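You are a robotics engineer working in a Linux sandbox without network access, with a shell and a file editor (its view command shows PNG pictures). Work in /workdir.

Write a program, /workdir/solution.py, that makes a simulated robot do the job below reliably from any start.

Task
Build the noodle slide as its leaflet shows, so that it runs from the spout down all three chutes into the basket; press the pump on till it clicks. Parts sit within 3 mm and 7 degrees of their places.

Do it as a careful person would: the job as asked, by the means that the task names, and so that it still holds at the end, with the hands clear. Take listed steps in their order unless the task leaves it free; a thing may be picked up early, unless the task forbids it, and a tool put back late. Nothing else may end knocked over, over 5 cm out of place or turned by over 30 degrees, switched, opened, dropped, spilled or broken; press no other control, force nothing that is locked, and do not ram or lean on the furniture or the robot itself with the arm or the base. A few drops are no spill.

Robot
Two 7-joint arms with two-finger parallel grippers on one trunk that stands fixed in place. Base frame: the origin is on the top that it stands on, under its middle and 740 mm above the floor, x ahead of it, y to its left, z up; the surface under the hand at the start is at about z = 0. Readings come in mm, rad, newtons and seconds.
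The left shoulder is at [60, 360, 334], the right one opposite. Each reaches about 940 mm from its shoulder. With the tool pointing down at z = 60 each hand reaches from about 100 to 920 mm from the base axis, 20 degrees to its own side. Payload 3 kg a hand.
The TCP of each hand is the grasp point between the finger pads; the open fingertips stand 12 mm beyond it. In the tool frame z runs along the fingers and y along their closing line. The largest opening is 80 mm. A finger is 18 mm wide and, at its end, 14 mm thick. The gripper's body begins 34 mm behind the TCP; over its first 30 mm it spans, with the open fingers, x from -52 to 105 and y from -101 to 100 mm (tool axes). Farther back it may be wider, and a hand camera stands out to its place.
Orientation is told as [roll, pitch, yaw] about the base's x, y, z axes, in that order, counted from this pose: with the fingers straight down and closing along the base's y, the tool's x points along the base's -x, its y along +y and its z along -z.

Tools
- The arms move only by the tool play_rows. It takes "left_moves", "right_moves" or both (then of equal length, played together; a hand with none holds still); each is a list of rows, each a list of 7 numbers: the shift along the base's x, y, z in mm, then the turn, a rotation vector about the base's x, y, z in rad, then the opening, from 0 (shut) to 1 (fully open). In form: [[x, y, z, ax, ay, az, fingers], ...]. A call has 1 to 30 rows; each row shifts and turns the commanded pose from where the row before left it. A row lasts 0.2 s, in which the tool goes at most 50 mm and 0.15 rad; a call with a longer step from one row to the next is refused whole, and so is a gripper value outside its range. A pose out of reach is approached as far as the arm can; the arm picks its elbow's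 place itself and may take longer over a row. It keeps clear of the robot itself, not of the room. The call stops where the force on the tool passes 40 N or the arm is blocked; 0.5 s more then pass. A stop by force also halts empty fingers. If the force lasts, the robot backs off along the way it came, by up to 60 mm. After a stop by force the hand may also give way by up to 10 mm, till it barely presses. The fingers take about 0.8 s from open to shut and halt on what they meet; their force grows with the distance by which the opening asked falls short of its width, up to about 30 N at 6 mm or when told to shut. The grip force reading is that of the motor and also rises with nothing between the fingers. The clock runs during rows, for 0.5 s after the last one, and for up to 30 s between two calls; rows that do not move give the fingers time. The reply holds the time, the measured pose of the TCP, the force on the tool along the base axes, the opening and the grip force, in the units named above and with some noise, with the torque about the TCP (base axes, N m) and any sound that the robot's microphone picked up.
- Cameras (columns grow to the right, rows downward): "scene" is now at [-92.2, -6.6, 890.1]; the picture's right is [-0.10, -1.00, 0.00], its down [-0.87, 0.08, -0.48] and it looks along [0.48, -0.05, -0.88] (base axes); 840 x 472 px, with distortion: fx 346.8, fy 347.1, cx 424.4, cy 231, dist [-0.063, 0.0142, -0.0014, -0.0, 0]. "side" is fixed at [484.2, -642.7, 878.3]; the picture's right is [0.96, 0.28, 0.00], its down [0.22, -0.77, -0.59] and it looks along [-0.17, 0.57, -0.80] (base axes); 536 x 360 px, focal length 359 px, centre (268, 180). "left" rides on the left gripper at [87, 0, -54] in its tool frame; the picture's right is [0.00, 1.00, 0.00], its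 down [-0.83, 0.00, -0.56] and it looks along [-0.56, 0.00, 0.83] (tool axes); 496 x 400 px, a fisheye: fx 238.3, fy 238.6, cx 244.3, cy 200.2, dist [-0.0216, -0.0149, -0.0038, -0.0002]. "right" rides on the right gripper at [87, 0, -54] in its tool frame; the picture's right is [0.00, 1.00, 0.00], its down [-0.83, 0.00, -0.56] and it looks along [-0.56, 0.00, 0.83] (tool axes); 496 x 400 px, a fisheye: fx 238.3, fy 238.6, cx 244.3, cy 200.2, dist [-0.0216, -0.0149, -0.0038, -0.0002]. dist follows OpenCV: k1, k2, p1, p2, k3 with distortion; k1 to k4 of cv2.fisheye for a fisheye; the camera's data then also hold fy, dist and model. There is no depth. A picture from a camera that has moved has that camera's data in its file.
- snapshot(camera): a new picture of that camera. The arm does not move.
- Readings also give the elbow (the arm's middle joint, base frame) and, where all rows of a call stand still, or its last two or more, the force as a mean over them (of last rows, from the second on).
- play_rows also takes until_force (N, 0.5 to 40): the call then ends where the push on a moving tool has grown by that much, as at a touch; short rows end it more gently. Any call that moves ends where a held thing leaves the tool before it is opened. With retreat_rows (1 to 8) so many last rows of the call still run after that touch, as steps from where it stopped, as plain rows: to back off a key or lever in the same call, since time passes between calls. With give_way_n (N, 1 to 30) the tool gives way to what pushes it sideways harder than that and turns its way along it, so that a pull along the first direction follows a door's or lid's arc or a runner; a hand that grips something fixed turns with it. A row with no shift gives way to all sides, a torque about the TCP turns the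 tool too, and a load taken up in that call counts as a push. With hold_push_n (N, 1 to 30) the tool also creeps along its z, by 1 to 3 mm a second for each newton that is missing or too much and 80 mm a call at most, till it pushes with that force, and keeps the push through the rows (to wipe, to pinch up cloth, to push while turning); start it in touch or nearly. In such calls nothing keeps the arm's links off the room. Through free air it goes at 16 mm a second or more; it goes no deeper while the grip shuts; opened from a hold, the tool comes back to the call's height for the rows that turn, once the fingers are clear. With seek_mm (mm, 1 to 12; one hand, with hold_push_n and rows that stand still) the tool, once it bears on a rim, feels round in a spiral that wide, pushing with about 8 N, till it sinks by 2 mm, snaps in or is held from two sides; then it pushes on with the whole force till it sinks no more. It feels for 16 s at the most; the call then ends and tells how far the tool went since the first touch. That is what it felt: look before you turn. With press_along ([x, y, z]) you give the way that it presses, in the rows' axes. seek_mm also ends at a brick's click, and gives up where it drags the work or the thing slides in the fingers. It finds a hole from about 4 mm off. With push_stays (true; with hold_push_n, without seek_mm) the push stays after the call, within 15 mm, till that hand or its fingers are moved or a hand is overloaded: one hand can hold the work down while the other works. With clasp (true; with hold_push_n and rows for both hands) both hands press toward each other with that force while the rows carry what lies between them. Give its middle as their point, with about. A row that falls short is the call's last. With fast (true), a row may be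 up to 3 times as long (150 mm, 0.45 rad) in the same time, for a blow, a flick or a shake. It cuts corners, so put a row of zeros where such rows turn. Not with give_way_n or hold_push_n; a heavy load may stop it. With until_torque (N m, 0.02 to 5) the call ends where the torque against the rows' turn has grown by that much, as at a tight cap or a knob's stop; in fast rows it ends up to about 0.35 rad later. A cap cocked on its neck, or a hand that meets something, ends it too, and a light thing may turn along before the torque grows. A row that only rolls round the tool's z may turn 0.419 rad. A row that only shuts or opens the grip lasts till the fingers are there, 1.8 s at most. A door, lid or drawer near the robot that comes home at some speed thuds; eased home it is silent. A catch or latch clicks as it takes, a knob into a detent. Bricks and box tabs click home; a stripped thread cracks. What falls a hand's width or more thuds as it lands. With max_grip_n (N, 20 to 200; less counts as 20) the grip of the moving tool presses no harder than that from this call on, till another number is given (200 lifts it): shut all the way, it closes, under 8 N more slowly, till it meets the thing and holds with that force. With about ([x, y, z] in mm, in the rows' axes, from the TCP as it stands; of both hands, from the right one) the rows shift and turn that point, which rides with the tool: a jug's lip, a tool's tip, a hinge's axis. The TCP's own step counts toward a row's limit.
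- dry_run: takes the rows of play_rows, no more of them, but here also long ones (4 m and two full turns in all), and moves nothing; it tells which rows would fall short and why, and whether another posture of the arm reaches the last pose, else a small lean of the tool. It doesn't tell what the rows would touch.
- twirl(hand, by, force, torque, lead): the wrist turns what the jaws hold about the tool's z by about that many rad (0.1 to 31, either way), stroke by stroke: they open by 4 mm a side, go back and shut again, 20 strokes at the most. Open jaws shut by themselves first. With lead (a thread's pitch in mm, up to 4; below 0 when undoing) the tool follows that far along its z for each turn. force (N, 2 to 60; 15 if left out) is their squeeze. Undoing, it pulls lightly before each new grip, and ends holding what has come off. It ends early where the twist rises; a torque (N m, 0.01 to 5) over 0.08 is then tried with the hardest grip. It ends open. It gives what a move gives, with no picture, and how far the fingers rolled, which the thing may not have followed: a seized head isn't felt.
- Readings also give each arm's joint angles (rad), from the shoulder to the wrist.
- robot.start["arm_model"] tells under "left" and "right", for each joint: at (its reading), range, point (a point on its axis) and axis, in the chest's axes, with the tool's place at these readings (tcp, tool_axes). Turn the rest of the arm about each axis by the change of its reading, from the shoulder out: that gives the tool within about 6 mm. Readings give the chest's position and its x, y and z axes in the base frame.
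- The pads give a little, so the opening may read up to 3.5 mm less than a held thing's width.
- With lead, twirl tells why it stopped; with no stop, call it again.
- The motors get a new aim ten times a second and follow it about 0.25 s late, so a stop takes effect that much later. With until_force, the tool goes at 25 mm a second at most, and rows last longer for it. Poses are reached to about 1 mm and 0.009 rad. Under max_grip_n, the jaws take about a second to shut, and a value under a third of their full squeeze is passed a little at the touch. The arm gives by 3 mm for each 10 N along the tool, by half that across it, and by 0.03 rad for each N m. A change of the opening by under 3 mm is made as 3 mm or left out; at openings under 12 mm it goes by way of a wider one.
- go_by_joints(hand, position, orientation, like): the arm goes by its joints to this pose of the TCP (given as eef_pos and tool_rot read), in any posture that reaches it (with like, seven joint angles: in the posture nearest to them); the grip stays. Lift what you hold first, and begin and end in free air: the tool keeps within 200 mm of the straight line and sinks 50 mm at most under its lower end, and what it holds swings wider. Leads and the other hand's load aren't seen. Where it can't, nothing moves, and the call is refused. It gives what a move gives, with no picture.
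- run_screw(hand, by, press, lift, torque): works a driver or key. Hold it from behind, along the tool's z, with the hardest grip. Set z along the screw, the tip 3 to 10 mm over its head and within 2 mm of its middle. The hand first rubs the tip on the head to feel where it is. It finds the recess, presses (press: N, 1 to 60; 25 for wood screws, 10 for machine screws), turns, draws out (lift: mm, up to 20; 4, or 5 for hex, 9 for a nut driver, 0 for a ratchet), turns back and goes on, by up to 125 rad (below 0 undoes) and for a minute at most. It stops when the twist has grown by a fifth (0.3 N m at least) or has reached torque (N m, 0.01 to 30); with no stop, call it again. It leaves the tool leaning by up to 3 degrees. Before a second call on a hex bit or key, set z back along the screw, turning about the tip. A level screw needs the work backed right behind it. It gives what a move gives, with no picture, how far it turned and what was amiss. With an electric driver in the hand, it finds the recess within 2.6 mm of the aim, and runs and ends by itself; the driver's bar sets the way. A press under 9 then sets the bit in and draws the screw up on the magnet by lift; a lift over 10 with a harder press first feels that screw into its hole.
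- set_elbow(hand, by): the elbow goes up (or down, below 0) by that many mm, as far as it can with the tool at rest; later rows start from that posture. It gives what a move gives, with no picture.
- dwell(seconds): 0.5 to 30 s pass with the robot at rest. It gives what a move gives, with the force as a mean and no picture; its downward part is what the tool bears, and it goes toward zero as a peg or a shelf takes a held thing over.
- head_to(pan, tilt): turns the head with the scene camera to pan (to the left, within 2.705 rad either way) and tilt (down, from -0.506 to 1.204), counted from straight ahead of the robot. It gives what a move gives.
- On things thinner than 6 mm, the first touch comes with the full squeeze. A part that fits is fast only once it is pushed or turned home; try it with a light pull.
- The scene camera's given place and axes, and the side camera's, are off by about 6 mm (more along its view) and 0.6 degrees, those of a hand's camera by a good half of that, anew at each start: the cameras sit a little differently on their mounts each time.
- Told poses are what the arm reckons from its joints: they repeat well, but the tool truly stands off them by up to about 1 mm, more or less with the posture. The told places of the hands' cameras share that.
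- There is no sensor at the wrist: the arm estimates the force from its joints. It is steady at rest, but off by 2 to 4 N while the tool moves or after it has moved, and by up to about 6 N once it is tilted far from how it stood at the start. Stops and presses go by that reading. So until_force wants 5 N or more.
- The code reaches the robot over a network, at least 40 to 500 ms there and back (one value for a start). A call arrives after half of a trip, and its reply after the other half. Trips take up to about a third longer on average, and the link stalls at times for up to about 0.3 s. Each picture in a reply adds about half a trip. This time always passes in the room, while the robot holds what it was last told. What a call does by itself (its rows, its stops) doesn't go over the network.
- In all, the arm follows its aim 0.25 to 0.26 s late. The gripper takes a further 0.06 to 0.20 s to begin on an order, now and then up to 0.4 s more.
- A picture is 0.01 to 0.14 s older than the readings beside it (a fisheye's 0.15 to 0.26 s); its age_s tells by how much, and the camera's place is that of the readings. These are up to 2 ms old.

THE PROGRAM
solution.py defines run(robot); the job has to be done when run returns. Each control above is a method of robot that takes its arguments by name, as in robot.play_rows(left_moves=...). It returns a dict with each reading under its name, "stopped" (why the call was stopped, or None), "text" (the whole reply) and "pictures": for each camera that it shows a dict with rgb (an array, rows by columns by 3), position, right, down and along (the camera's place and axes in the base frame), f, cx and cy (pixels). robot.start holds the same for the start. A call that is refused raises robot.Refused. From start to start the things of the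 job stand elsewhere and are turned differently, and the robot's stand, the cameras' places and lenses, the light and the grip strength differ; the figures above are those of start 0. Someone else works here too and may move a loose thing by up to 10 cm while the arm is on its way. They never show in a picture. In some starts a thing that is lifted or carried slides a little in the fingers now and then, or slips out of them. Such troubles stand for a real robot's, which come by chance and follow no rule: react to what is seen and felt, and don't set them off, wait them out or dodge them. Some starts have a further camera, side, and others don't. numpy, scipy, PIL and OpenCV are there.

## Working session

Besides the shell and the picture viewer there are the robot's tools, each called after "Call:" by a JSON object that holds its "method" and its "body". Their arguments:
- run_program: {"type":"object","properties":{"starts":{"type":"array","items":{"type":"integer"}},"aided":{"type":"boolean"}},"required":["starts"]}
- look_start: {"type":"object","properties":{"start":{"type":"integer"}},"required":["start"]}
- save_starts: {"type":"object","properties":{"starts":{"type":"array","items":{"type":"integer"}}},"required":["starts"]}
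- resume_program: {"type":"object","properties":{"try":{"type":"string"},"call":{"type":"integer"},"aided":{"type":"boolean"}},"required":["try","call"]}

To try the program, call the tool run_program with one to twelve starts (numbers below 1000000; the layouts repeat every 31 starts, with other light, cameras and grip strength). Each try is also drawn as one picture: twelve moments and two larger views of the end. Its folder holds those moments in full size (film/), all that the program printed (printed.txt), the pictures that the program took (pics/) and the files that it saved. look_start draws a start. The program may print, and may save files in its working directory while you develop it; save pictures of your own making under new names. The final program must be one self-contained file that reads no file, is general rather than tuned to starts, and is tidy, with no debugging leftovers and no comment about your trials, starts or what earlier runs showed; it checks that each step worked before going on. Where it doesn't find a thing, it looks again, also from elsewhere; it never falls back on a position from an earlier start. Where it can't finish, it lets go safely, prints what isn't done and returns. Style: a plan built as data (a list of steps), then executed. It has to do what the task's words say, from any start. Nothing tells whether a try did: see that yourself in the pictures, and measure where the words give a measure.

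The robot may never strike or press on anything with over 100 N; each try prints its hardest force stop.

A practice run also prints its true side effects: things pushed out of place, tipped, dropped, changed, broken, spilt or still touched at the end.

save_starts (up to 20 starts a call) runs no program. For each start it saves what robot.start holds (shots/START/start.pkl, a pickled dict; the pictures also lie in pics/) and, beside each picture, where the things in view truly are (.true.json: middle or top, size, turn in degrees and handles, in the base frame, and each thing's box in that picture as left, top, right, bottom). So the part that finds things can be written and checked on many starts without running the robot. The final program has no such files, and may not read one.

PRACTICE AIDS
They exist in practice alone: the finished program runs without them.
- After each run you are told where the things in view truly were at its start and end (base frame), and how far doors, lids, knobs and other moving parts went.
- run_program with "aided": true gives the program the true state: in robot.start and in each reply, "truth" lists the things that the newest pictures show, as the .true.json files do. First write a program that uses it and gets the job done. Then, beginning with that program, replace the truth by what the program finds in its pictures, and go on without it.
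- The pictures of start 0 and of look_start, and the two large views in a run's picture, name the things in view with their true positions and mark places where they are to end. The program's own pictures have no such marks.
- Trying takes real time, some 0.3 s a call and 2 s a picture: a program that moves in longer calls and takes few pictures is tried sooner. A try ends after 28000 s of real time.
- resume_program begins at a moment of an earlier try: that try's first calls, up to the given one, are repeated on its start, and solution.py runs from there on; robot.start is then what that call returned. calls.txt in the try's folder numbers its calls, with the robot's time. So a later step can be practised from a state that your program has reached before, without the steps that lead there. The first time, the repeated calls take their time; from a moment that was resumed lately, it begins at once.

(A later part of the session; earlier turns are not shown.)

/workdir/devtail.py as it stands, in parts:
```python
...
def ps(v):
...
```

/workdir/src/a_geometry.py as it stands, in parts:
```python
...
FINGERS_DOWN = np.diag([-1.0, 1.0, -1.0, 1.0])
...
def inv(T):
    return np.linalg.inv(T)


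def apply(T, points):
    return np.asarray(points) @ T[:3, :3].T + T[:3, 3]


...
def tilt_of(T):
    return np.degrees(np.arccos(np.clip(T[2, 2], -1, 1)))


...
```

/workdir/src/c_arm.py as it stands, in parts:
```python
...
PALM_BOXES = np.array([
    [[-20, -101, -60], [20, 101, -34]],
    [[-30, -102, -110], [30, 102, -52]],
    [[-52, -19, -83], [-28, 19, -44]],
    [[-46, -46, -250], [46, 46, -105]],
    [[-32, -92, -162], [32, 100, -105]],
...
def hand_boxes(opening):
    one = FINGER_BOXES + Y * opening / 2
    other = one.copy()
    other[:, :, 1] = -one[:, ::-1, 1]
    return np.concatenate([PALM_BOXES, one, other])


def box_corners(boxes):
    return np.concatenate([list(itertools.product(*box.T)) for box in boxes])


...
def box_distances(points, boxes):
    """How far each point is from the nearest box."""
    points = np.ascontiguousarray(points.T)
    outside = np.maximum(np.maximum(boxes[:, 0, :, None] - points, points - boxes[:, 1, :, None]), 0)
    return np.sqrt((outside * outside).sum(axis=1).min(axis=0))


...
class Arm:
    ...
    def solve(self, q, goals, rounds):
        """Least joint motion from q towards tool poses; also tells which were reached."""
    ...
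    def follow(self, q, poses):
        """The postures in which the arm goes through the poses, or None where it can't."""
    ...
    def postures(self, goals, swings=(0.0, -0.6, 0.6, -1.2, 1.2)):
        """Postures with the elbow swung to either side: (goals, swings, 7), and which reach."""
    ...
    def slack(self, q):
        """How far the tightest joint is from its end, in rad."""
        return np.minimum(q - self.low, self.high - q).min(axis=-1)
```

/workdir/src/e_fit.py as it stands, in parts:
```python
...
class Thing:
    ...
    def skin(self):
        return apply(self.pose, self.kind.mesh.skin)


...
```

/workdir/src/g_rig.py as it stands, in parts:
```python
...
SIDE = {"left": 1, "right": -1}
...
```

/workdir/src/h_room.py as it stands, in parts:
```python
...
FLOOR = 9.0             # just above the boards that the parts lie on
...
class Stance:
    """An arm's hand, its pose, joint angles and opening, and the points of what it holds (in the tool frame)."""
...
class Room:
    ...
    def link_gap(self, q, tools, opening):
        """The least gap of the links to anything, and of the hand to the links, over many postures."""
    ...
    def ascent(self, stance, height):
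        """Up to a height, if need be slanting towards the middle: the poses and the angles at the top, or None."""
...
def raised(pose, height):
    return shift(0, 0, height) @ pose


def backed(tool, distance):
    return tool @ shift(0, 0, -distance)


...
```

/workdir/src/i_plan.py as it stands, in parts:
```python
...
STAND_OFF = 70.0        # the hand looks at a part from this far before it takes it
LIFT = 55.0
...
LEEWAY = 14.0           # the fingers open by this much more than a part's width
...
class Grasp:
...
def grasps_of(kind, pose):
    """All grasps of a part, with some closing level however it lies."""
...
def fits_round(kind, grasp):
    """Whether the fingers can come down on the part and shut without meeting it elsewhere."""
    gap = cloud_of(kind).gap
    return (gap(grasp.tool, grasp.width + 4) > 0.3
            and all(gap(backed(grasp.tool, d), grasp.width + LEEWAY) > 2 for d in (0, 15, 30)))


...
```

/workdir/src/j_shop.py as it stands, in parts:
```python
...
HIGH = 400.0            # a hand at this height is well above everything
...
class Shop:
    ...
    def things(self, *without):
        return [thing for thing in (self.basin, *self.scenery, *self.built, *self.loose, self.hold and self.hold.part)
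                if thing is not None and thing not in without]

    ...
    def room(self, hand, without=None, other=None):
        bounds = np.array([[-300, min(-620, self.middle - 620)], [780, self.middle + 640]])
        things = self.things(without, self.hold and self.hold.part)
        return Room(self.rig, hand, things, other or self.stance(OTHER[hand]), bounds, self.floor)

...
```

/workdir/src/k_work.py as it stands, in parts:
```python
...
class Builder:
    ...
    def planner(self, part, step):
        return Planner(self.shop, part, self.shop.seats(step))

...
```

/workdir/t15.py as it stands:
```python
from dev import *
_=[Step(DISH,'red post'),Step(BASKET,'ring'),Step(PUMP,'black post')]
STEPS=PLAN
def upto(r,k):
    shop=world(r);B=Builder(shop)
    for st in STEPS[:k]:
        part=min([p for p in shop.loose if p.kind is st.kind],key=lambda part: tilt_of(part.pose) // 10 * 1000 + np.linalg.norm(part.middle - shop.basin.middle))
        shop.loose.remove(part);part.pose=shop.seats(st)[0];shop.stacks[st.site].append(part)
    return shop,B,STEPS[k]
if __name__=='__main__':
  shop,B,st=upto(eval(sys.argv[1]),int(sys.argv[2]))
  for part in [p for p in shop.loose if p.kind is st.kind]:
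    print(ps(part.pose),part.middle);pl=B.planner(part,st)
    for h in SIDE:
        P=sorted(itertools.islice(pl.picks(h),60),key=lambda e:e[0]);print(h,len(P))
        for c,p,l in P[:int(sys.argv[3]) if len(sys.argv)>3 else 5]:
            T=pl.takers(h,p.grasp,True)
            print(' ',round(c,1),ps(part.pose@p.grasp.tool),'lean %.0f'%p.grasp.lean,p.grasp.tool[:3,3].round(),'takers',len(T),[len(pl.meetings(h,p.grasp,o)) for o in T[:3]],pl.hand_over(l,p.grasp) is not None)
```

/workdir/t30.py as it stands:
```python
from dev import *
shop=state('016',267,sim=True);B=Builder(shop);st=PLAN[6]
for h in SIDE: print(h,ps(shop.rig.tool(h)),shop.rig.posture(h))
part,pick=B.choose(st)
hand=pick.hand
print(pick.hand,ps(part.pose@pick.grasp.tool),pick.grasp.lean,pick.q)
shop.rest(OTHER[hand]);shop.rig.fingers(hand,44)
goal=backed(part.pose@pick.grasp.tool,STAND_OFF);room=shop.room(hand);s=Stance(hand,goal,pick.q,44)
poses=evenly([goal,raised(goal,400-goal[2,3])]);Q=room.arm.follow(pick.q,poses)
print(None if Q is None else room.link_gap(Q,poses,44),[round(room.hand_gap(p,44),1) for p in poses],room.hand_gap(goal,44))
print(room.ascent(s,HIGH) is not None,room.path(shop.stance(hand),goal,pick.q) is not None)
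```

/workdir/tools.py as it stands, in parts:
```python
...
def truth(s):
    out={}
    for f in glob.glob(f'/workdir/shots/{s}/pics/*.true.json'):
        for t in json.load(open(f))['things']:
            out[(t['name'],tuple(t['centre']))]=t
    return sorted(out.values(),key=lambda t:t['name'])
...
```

```bash
cd /workdir && export OMP_NUM_THREADS=1 OPENBLAS_NUM_THREADS=1 && cat >> t30.py <<'E'
q=pick.q
for p in poses:
    (q,),(ok,)=room.arm.solve(q,p,5);print(ps(p),q,ok,room.arm.slack(q))
print(room.arm.low,room.arm.high)
for c,q in room.postures(goal,44): print(c,q)
print(room.arm.postures(goal))
E
python t30.py | tail -22
```

```text
right (380.3 -449.4 450.0 y-0.1 t0.1) [-0.27 -0.72  0.    2.43 -0.    1.44 -0.27]
right (463.6 -223.9 42.0 y-94.6 t0.0) 0.0 [ 1.09  0.13 -0.73  2.64  0.22  0.41  1.82]
None [np.float64(25.0), np.float64(25.0), np.float64(25.0), np.float64(25.0), np.float64(25.0), np.float64(25.0), np.float64(25.0), np.float64(25.0), np.float64(25.0)] 14.74915766932651
False False
(463.6 -223.9 144.0 y-94.6 t0.0) [ 1.15  0.   -0.83  2.65  0.    0.49  1.97] True 0.10329480032149951
(463.6 -223.9 176.0 y-94.6 t0.0) [ 1.06 -0.11 -0.75  2.63 -0.14  0.6   2.08] True 0.0
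(463.6 -223.9 208.0 y-94.6 t0.0) [ 0.79 -0.18 -0.47  2.62 -0.13  0.69  2.07] True 0.004676720872340834
(463.6 -223.9 240.0 y-94.6 t0.0) [ 0.72 -0.25 -0.4   2.59 -0.13  0.79  2.08] True 0.0
(463.6 -223.9 272.0 y-94.6 t0.0) [ 0.66 -0.3  -0.33  2.55 -0.13  0.88  2.07] True 0.002206309470583978
(463.6 -223.9 304.0 y-94.6 t0.0) [ 0.65 -0.35 -0.31  2.5  -0.13  0.98  2.08] True 0.0
(463.6 -223.9 336.0 y-94.6 t0.0) [ 0.63 -0.39 -0.29  2.45 -0.12  1.07  2.08] True 0.0009046039303566289
(463.6 -223.9 368.0 y-94.6 t0.0) [ 0.63 -0.41 -0.27  2.39 -0.12  1.15  2.08] True 0.0
(463.6 -223.9 400.0 y-94.6 t0.0) [ 0.63 -0.43 -0.26  2.32 -0.11  1.24  2.08] True 0.0005628742142484988
[-2.86 -1.73 -2.86  0.1  -2.86 -0.58 -3.65] [2.86 1.73 2.86 3.04 2.86 3.12 2.08]
0.7385958546364715 [ 1.08  0.13 -0.71  2.64  0.22  0.41  1.82]
1.1443126569592894 [ 1.73  0.45 -1.27  2.59  0.85  0.59  1.38]
2.039061711204215 [ 0.32  0.1  -0.    2.65  0.    0.4   1.98]
(array([[[ 0.32,  0.1 , -0.  ,  2.65,  0.  ,  0.4 ,  1.98],
        [-0.21,  0.11,  0.51,  2.64, -0.14,  0.4 ,  2.08],
        [ 1.08,  0.13, -0.71,  2.64,  0.22,  0.41,  1.82],
        [-0.22,  0.11,  0.52,  2.64, -0.14,  0.4 ,  2.08],
        [ 1.73,  0.45, -1.27,  2.59,  0.85,  0.59,  1.38]]]), array([[ True,  True,  True,  True,  True]]))
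```

```bash
cd /workdir && export OMP_NUM_THREADS=1 OPENBLAS_NUM_THREADS=1 && cat > why.py <<'E'
from t15 import *
from collections import Counter
def why(shop,part,st):
  pl=Builder(shop).planner(part,st);print(part.kind.name,ps(part.pose),part.middle,'axis',part.pose[:3,2],'low %.1f'%part.skin[:,2].min())
  print('  near',[(t.kind.name,round(cKDTree(t.skin).query(part.skin)[0].min())) for t in shop.things(part) if cKDTree(t.skin).query(part.skin)[0].min()<90])
  for hand in SIDE:
    room,pose=pl.rooms[hand],part.pose;C=Counter();ground=np.clip(part.skin[:,2].min(),0,FLOOR)+2
    for grasp in grasps_of(part.kind,pose):
        tool=pose@grasp.tool;tilt=tilt_of(tool@FINGERS_DOWN)
        if tilt>62: continue
        heights=apply(tool,box_corners(hand_boxes(grasp.width+LEEWAY)))[:,2]
        short=max(0.0,ground-heights.min(),FLOOR+2-heights[:8*len(PALM_BOXES)].min())/-tool[2,2]
        if short>=5: C['floor']+=1;continue
        grasp=Grasp(backed(grasp.tool,short),grasp.width,0);tool=pose@grasp.tool;o=grasp.width+LEEWAY
        if not fits_round(part.kind,grasp): C['self']+=1;continue
        way=[backed(tool,d) for d in (0,15,30,50,STAND_OFF)]+[raised(tool,z) for z in (20,40,LIFT)]
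        if min(room.hand_gap(t,o) for t in way)<2: C['things']+=1;continue
        (Q,),(ok,)=room.arm.postures(tool)
        if not ok.any(): C['reach']+=1;continue
        P=room.postures(tool,o)
        if not P: C['links' if (room.arm.slack(Q[ok])>.06).any() else 'slack']+=1;continue
        q=P[0][1];b,a=room.arm.follow(q,way[2:5]),room.arm.follow(q,way[6:])
        if b is None or a is None: C['follow']+=1;continue
        if room.link_gap(b,way[2:5],o)<=2: C['links2']+=1;continue
        C['ok' if room.ascent(Stance(hand,way[4],b[-1],o),HIGH) else 'ascent']+=1
    print('  ',hand,dict(C))
if __name__=='__main__':
  for r,k in eval(sys.argv[1]):
    shop,B,st=upto(r,k)
    for part in [p for p in shop.loose if p.kind is st.kind]: why(shop,part,st)
E
python why.py "[(3,2),(3,13),(21,11),(0,10),(0,11),(6,0),(6,13)]"; python - <<'E'
from tools import *
for s in range(31):
    T=truth(s);b=[t for t in T if 'basin' in t['name']]
    print(s,b and (b[0]['centre'][:2],b[0]['yaw']),[(t['name'].split()[-1],t['centre'],t['tilt']) for t in T if (t['tilt']>3 and 'leaf' not in t['name']) or (t['centre'][0]<200 and 'board' not in t['name'])])
E
```

```text
pump (269.9 -401.4 28.2 y-120.6 t90.2) [ 254.77 -426.74   28.06] axis [-0.51 -0.86 -0.  ] low 8.0
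  near [('joint', 23)]
   left {'floor': 146, 'reach': 15, 'things': 25, 'links': 3, 'ok': 1}
   right {'floor': 146, 'links': 5, 'things': 25, 'slack': 9, 'follow': 5}
spout (279.5 441.8 13.0 y40.9 t89.4) [285.14 465.68   9.94] axis [-0.5   0.87  0.01] low -0.6
  near []
   left {'floor': 112, 'self': 10}
   right {'floor': 112, 'self': 10}
chute (234.8 360.5 21.5 y-130.2 t82.1) [216.65 377.26  24.94] axis [-0.75  0.64  0.14] low 7.0
  near [('spout', 89)]
   left {'self': 8, 'floor': 2, 'slack': 2}
   right {'self': 8, 'floor': 2, 'links': 1, 'links2': 1}
joint (192.0 -415.2 14.9 y-173.9 t88.2) [ 164.61 -420.79   15.73] axis [-0.98 -0.2   0.03] low -0.1
  near []
   left {'floor': 169, 'reach': 4, 'links': 12, 'ok': 1}
   right {'floor': 169, 'slack': 10, 'follow': 1, 'links': 2, 'reach': 4}
chute (536.3 329.6 14.5 y72.7 t83.2) [559.71 321.29  17.46] axis [ 0.95 -0.3   0.12] low -1.0
  near []
   left {'floor': 3, 'self': 7, 'ok': 2}
   right {'floor': 3, 'self': 7, 'reach': 2}
dish (181.4 -243.6 14.4 y-155.0 t73.3) [ 166.37 -250.17   19.34] axis [-0.88 -0.38  0.29] low -1.5
  near [('joint', 89)]
   left {'floor': 75, 'links': 7, 'ok': 3, 'things': 2, 'links2': 1}
   right {'floor': 75, 'reach': 3, 'slack': 4, 'things': 2, 'links': 3, 'follow': 1}
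spout (420.1 536.5 5.8 y58.5 t24.8) [429.62 557.17  15.6 ] axis [0.03 0.42 0.91] low -0.8
  near []
   left {'ok': 36, 'self': 54, 'ascent': 8, 'floor': 79, 'reach': 2, 'links2': 3, 'links': 8}
   right {'reach': 57, 'self': 54, 'floor': 79}
0 ([367.0, -2.0], -85.0) [('chute', [559.0, 322.0, 17.0], 80), ('joint', [183.0, -354.0, 28.0], 0), ('joint', [163.0, -421.0, 15.0], 90), ('pump', [328.0, -416.0, 28.0], 90)]
1 ([388.0, 103.0], -91.0) [('joint', [171.0, -51.0, 15.0], 90), ('joint', [442.0, -57.0, 27.0], 60), ('basket', [522.0, -188.0, 31.0], 13), ('pump', [382.0, -263.0, 28.0], 90)]
2 ([357.0, 196.0], -84.0) [('chute', [194.0, 520.0, 32.0], 0), ('pump', [299.0, -263.0, 25.0], 78)]
3 ([355.0, -10.0], -90.0) [('joint', [553.0, -290.0, 15.0], 90), ('joint', [551.0, -415.0, 15.0], 90), ('pump', [255.0, -427.0, 28.0], 90), ('spout', [286.0, 466.0, 10.0], 90)]
4 ([355.0, 190.0], -90.0) [('joint', [343.0, 36.0, 32.0], 24), ('joint', [146.0, -208.0, 15.0], 90), ('pump', [281.0, -92.0, 28.0], 90), ('spout', [166.0, 496.0, 16.0], 21)]
5 ([323.0, 93.0], -85.0) [('pump', [339.0, -342.0, 28.0], 90)]
6 ([378.0, 106.0], -91.0) [('joint', [202.0, -38.0, 15.0], 90), ('joint', [542.0, -266.0, 15.0], 90), ('joint', [367.0, -57.0, 25.0], 68), ('joint', [161.0, -126.0, 15.0], 90), ('dish', [167.0, -250.0, 19.0], 69), ('pump', [377.0, -167.0, 28.0], 90), ('spout', [430.0, 558.0, 17.0], 25)]
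7 ([369.0, -5.0], -92.0) [('chute', [186.0, 188.0, 24.0], 0), ('joint', [376.0, -161.0, 30.0], 45), ('dish', [545.0, -337.0, 19.0], 69), ('pump', [217.0, -347.0, 28.0], 90)]
8 ([360.0, 195.0], -88.0) [('chute', [193.0, 502.0, 24.0], 0), ('chute', [529.0, 490.0, 30.0], 14), ('joint', [311.0, 37.0, 32.0], 22), ('pump', [629.0, -204.0, 20.0], 90)]
9 ([339.0, 153.0], 89.0) [('joint', [163.0, -268.0, 15.0], 90), ('joint', [273.0, -5.0, 27.0], 58), ('joint', [546.0, -246.0, 15.0], 90), ('basket', [527.0, -152.0, 30.0], 11), ('pump', [197.0, -175.0, 28.0], 90)]
10 ([380.0, 173.0], -173.0) [('chute', [178.0, 491.0, 26.0], 13), ('joint', [551.0, -215.0, 15.0], 90), ('joint', [329.0, -280.0, 15.0], 90), ('pump', [251.0, -2.0, 28.0], 90)]
11 ([366.0, 94.0], -88.0) [('pump', [225.0, -120.0, 28.0], 90)]
12 ([367.0, 74.0], -91.0) [('chute', [545.0, 485.0, 17.0], 80), ('pump', [342.0, -330.0, 28.0], 90)]
13 ([363.0, 100.0], -85.0) [('joint', [238.0, -49.0, 15.0], 90), ('joint', [160.0, -120.0, 15.0], 90), ('joint', [552.0, -301.0, 15.0], 90), ('pump', [248.0, -212.0, 28.0], 90)]
14 ([350.0, 95.0], -88.0) [('chute', [384.0, 540.0, 30.0], 23), ('joint', [193.0, -302.0, 36.0], 0), ('joint', [358.0, -66.0, 27.0], 58), ('pump', [252.0, -239.0, 28.0], 90)]
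15 ([376.0, -31.0], -4.0) [('joint', [165.0, -240.0, 15.0], 90), ('dish', [213.0, -480.0, 19.0], 69), ('pump', [313.0, -420.0, 28.0], 90)]
16 ([390.0, -4.0], -87.0) [('chute', [272.0, 399.0, 25.0], 80), ('pump', [296.0, -429.0, 28.0], 90)]
17 ([317.0, 82.0], 13.0) [('joint', [159.0, -271.0, 15.0], 90), ('joint', [158.0, -123.0, 15.0], 90), ('pump', [328.0, -230.0, 28.0], 90)]
18 ([388.0, 282.0], -88.0) [('joint', [160.0, 71.0, 15.0], 90), ('joint', [504.0, -181.0, 15.0], 90), ('pump', [228.0, -132.0, 28.0], 90)]
19 ([329.0, 259.0], 175.0) [('chute', [183.0, 526.0, 32.0], 0), ('joint', [179.0, -168.0, 15.0], 90), ('joint', [170.0, -21.0, 15.0], 90), ('joint', [153.0, 43.0, 15.0], 90), ('pump', [316.0, -137.0, 28.0], 90)]
20 ([312.0, 100.0], 12.0) [('chute', [191.0, 486.0, 32.0], 0), ('pump', [372.0, -80.0, 28.0], 90)]
21 ([303.0, -14.0], -93.0) [('chute', [216.0, 377.0, 25.0], 80), ('joint', [159.0, -277.0, 15.0], 90), ('joint', [477.0, -139.0, 15.0], 90), ('dish', [548.0, -338.0, 19.0], 69), ('pump', [335.0, -329.0, 28.0], 90)]
22 ([343.0, -6.0], -89.0) [('chute', [539.0, 266.0, 25.0], 5), ('joint', [157.0, -263.0, 15.0], 90), ('joint', [376.0, -489.0, 15.0], 90), ('pump', [398.0, -397.0, 28.0], 90)]
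23 ([343.0, 194.0], -91.0) [('chute', [160.0, 489.0, 20.0], 73), ('joint', [166.0, -56.0, 15.0], 90), ('joint', [151.0, -208.0, 15.0], 90), ('joint', [546.0, -251.0, 15.0], 90), ('pump', [302.0, -255.0, 28.0], 90)]
24 ([345.0, 200.0], -92.0) [('joint', [159.0, -134.0, 15.0], 90), ('joint', [161.0, -276.0, 15.0], 90), ('joint', [165.0, -181.0, 15.0], 90), ('joint', [383.0, 41.0, 28.0], 57), ('joint', [547.0, -236.0, 15.0], 90), ('pump', [416.0, -236.0, 28.0], 90)]
25 ([321.0, 135.0], -12.0) [('joint', [171.0, 5.0, 15.0], 90), ('joint', [555.0, -198.0, 15.0], 90), ('pump', [396.0, -193.0, 28.0], 90)]
26 ([291.0, 150.0], -91.0) [('chute', [140.0, 484.0, 29.0], 22), ('joint', [171.0, -186.0, 36.0], 0), ('joint', [152.0, -243.0, 36.0], 0), ('joint', [187.0, -33.0, 36.0], 0), ('pump', [411.0, -192.0, 28.0], 90)]
27 ([349.0, 105.0], -91.0) [('joint', [372.0, -57.0, 27.0], 59), ('pump', [531.0, -294.0, 20.0], 90)]
28 ([373.0, 175.0], -91.0) [('chute', [194.0, 575.0, 32.0], 0), ('joint', [162.0, -178.0, 15.0], 90), ('pump', [408.0, -225.0, 28.0], 90)]
29 ([375.0, 86.0], -92.0) [('chute', [216.0, 514.0, 25.0], 80), ('basket', [189.0, -134.0, 33.0], 0), ('pump', [427.0, -240.0, 28.0], 90)]
30 ([374.0, -28.0], -90.0) [('chute', [190.0, 157.0, 32.0], 0), ('joint', [208.0, -159.0, 15.0], 90), ('joint', [199.0, -392.0, 36.0], 0), ('pump', [376.0, -402.0, 28.0], 90)]
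```

```bash
cd /workdir && export OMP_NUM_THREADS=1 OPENBLAS_NUM_THREADS=1 && cat > why2.py <<'E'
from t15 import *
def gaps(self,q,tool,opening):
    balls,radii=self.arm.balls(q),self.arm.ball_radius;moving=self.arm.ball_link>1;c,s=balls[:,moving],radii[moving];L=self.arm.ball_link
    d,i=self.tree.query(c,distance_upper_bound=200);d=d-s;k=np.unravel_index(d.argmin(),d.shape)
    out='cloud %.0f(l%d@%s) '%(d.min(),L[moving][k[1]],self.tree.data[min(i[k],len(self.tree.data)-1)].round())
    out+='floor %.0f '%((c[...,2]-s).min()-self.floor)+'bnd %.0f '%min((c[...,:2]-s[:,None]-self.bounds[0]).min(),(self.bounds[1]-c[...,:2]-s[:,None]).min())
    D=(np.linalg.norm(c[:,:,None]-self.far_balls,axis=3)-s[:,None]-self.far_radii)[0]-10;k=np.unravel_index(D.argmin(),D.shape);out+='far %.0f(l%d-f%d) '%(D.min(),L[moving][k[0]],L[k[1]])
    o=box_distances(apply(inv(tool),balls[0][self.near]),hand_boxes(opening))-radii[self.near]-10;out+='own %.0f(b%d) '%(o.min(),o.argmin())
    o=box_distances(apply(inv(tool),self.far_balls),hand_boxes(opening))-self.far_radii-10;out+='handfar %.0f(b%d) '%(o.min(),o.argmin())
    return out
if __name__=='__main__':
 for r,k in eval(sys.argv[1]):
  shop,B,st=upto(r,k)
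  for part in [p for p in shop.loose if p.kind is st.kind]:
   pl=B.planner(part,st);print(ps(part.pose))
   for hand in SIDE:
    room,pose=pl.rooms[hand],part.pose;ground=np.clip(part.skin[:,2].min(),0,FLOOR)+2;n=0
    for grasp in grasps_of(part.kind,pose):
        tool=pose@grasp.tool;o=grasp.width+LEEWAY
        if tilt_of(tool@FINGERS_DOWN)>62: continue
        heights=apply(tool,box_corners(hand_boxes(o)))[:,2]
        if max(0.0,ground-heights.min(),FLOOR+2-heights[:8*len(PALM_BOXES)].min())/-tool[2,2]>5 or not fits_round(part.kind,grasp) or room.hand_gap(tool,o)<2: continue
        (Q,),(ok,)=room.arm.postures(tool)
        if ok.any() and n<5:
            n+=1;q=max(Q[ok],key=lambda q:min(room.arm.slack(q)*100,room.link_gap(q,[tool],o)))
            print(' ',hand,ps(tool),q,'slack %.2f'%room.arm.slack(q),gaps(room,q,tool,o))
E
python why2.py "[(3,2),(21,11),(0,10)]"
```

```text
(269.9 -401.4 28.2 y-120.6 t90.2)
  left (251.5 -431.2 30.0 y-120.9 t15.0) [ 1.01  1.4   0.78  0.85 -1.14  1.05 -0.36] slack 0.33 cloud 37(l3@[ 53.  14. 375.]) floor 108 bnd 169 far 22(l5-f0) own 495(b9) handfar -1(b2) 
  left (251.8 -430.8 29.9 y57.1 t20.9) [ 1.63  1.2  -0.43  1.16  0.68  0.54  2.  ] slack 0.08 cloud -39(l3@[ 48.  27. 375.]) floor 104 bnd 200 far 23(l5-f0) own 468(b9) handfar 7(b2) 
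  left (251.8 -430.8 29.9 y-122.9 t20.9) [ 1.06  1.19  0.39  1.16 -0.62  0.53 -0.51] slack 0.54 cloud 35(l3@[ 53.  14. 405.]) floor 104 bnd 200 far 49(l5-f0) own 467(b9) handfar 10(b1) 
  left (251.5 -431.2 30.0 y59.1 t15.0) [ 1.17  1.28  0.37  0.88 -0.7   0.91 -3.59] slack 0.06 cloud -1(l3@[ 53.  14. 375.]) floor 108 bnd 169 far 22(l5-f0) own 493(b9) handfar -8(b2) 
  right (251.2 -432.7 29.4 y-120.9 t45.2) [ 0.09  0.32 -0.79  2.96  1.5   1.01 -0.1 ] slack 0.07 cloud 109(l6@[ 310. -438.   50.]) floor 71 bnd -1 far 529(l2-f3) own 27(b1) handfar 654(b5) 
  right (251.4 -432.4 29.8 y-120.9 t30.2) [-0.76  0.13  0.24  3.02  1.61  0.5  -0.01] slack 0.02 cloud 99(l6@[ 318. -436.   62.]) floor 94 bnd 42 far 541(l2-f3) own 27(b1) handfar 640(b5) 
  right (252.4 -431.8 30.0 y-120.8 t15.0) [ 0.92  0.26 -0.96  3.02  1.05  0.4   1.01] slack 0.02 cloud 61(l6@[ 318. -432.   64.]) floor 108 bnd 114 far 445(l2-f3) own 45(b1) handfar 622(b5) 
  right (251.9 -431.5 30.0 y-120.9 t0.2) [-0.04  0.24  0.04  2.89  2.17 -0.01 -0.06] slack 0.15 cloud 66(l4@[ 458. -404.  161.]) floor 113 bnd 146 far 512(l2-f3) own 28(b1) handfar 600(b5) 
  right (251.5 -431.2 30.0 y-120.9 t15.0) [-2.08 -0.37  2.22  2.97  2.7   0.29 -0.39] slack 0.07 cloud 91(l6@[ 313. -425.   62.]) floor 108 bnd 164 far 402(l2-f3) own -1(b2) handfar 567(b5) 
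(234.8 360.5 21.5 y-130.2 t82.1)
  left (229.0 365.5 24.6 y-40.6 t8.0) [ 0.81  0.27 -0.25  3.03  1.78  0.05 -1.92] slack 0.01 cloud 103(l6@[269. 270.  40.]) floor 106 bnd 225 far 397(l3-f2) own 30(b1) handfar 515(b7) 
  left (229.0 365.5 24.6 y139.4 t8.0) [ 0.15  0.23 -0.49  3.01 -1.82  0.01 -2.37] slack 0.03 cloud 103(l6@[269. 270.  40.]) floor 106 bnd 129 far 520(l2-f2) own 35(b0) handfar 508(b7) 
  right (229.0 365.5 24.6 y-40.6 t8.0) [ 1.11  1.04  0.28  1.33 -0.17  0.76  2.08] slack 0.00 cloud 25(l2@[ 48. -28. 435.]) floor 106 bnd 225 far -4(l4-f0) own 479(b9) handfar 30(b1) 
  right (229.0 365.5 24.6 y139.4 t8.0) [ 0.7   1.31  0.93  1.27 -0.97  0.98 -0.73] slack 0.42 cloud 103(l6@[269. 270.  40.]) floor 106 bnd 225 far 30(l4-f0) own 476(b9) handfar 35(b0) 
(192.0 -415.2 14.9 y-173.9 t88.2)
  left (181.3 -417.4 17.2 y-168.5 t1.8) [ 1.04  1.46  0.89  0.79 -0.95  1.19 -1.28] slack 0.27 cloud 26(l3@[ 53.  14. 360.]) floor 100 bnd 155 far 15(l5-f0) own 495(b9) handfar 2(b1) 
  left (181.8 -417.3 17.1 y11.5 t16.8) [ 1.08  1.38  0.61  0.81 -0.35  1.07  1.61] slack 0.35 cloud 20(l3@[ 53.  14. 360.]) floor 94 bnd 165 far 48(l5-f0) own 492(b9) handfar -4(b1) 
  left (180.8 -417.5 17.2 y11.5 t13.2) [ 1.18  1.45  0.78  0.7  -1.07  1.28  1.96] slack 0.12 cloud -16(l3@[ 53.  14. 360.]) floor 96 bnd 142 far -32(l5-f0) own 484(b9) handfar -36(b3) 
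  left (180.8 -417.5 17.2 y-168.5 t13.2) [ 1.18  1.45  0.78  0.7  -1.07  1.28 -1.18] slack 0.28 cloud -16(l3@[ 53.  14. 360.]) floor 96 bnd 142 far -32(l5-f0) own 491(b9) handfar -36(b3) 
  left (181.8 -417.3 17.1 y-168.5 t16.8) [ 0.95  1.52  1.01  0.78 -0.81  1.16 -1.41] slack 0.21 cloud 56(l3@[ 53.  14. 360.]) floor 94 bnd 165 far 50(l6-f0) own 498(b9) handfar 24(b0) 
  right (159.3 -421.9 17.3 y-168.5 t43.2) [-2.79  0.83  0.82  3.02  2.11  0.01 -1.18] slack 0.02 cloud inf(l2@[414. 432.  36.]) floor 62 bnd -9 far 573(l2-f3) own -72(b1) handfar 587(b5) 
  right (180.3 -417.6 17.0 y-168.5 t28.2) [-2.32  0.63  0.74  3.02  2.86  0.24 -1.58] slack 0.00 cloud inf(l2@[414. 432.  36.]) floor 83 bnd -65 far 607(l2-f3) own -56(b1) handfar 576(b5) 
  right (181.3 -417.4 17.2 y-168.5 t1.8) [-0.97  0.28  0.16  2.98 -2.55  0.13 -1.6 ] slack 0.05 cloud inf(l2@[414. 432.  36.]) floor 100 bnd 23 far 576(l2-f3) own 2(b1) handfar 569(b5) 
  right (182.7 -417.1 16.6 y11.5 t46.8) [-0.65  0.33  0.35  2.92 -0.64  0.8   0.2 ] slack 0.11 cloud 56(l5@[ 455. -403.  149.]) floor 55 bnd 69 far 537(l4-f0) own 22(b1) handfar 571(b5) 
  right (181.8 -417.3 17.1 y11.5 t16.8) [-0.51  0.46  0.6   2.97  1.85 -0.3  -1.94] slack 0.07 cloud 95(l4@[ 456. -399.  149.]) floor 94 bnd 92 far 522(l5-f0) own -4(b1) handfar 561(b5) 
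```

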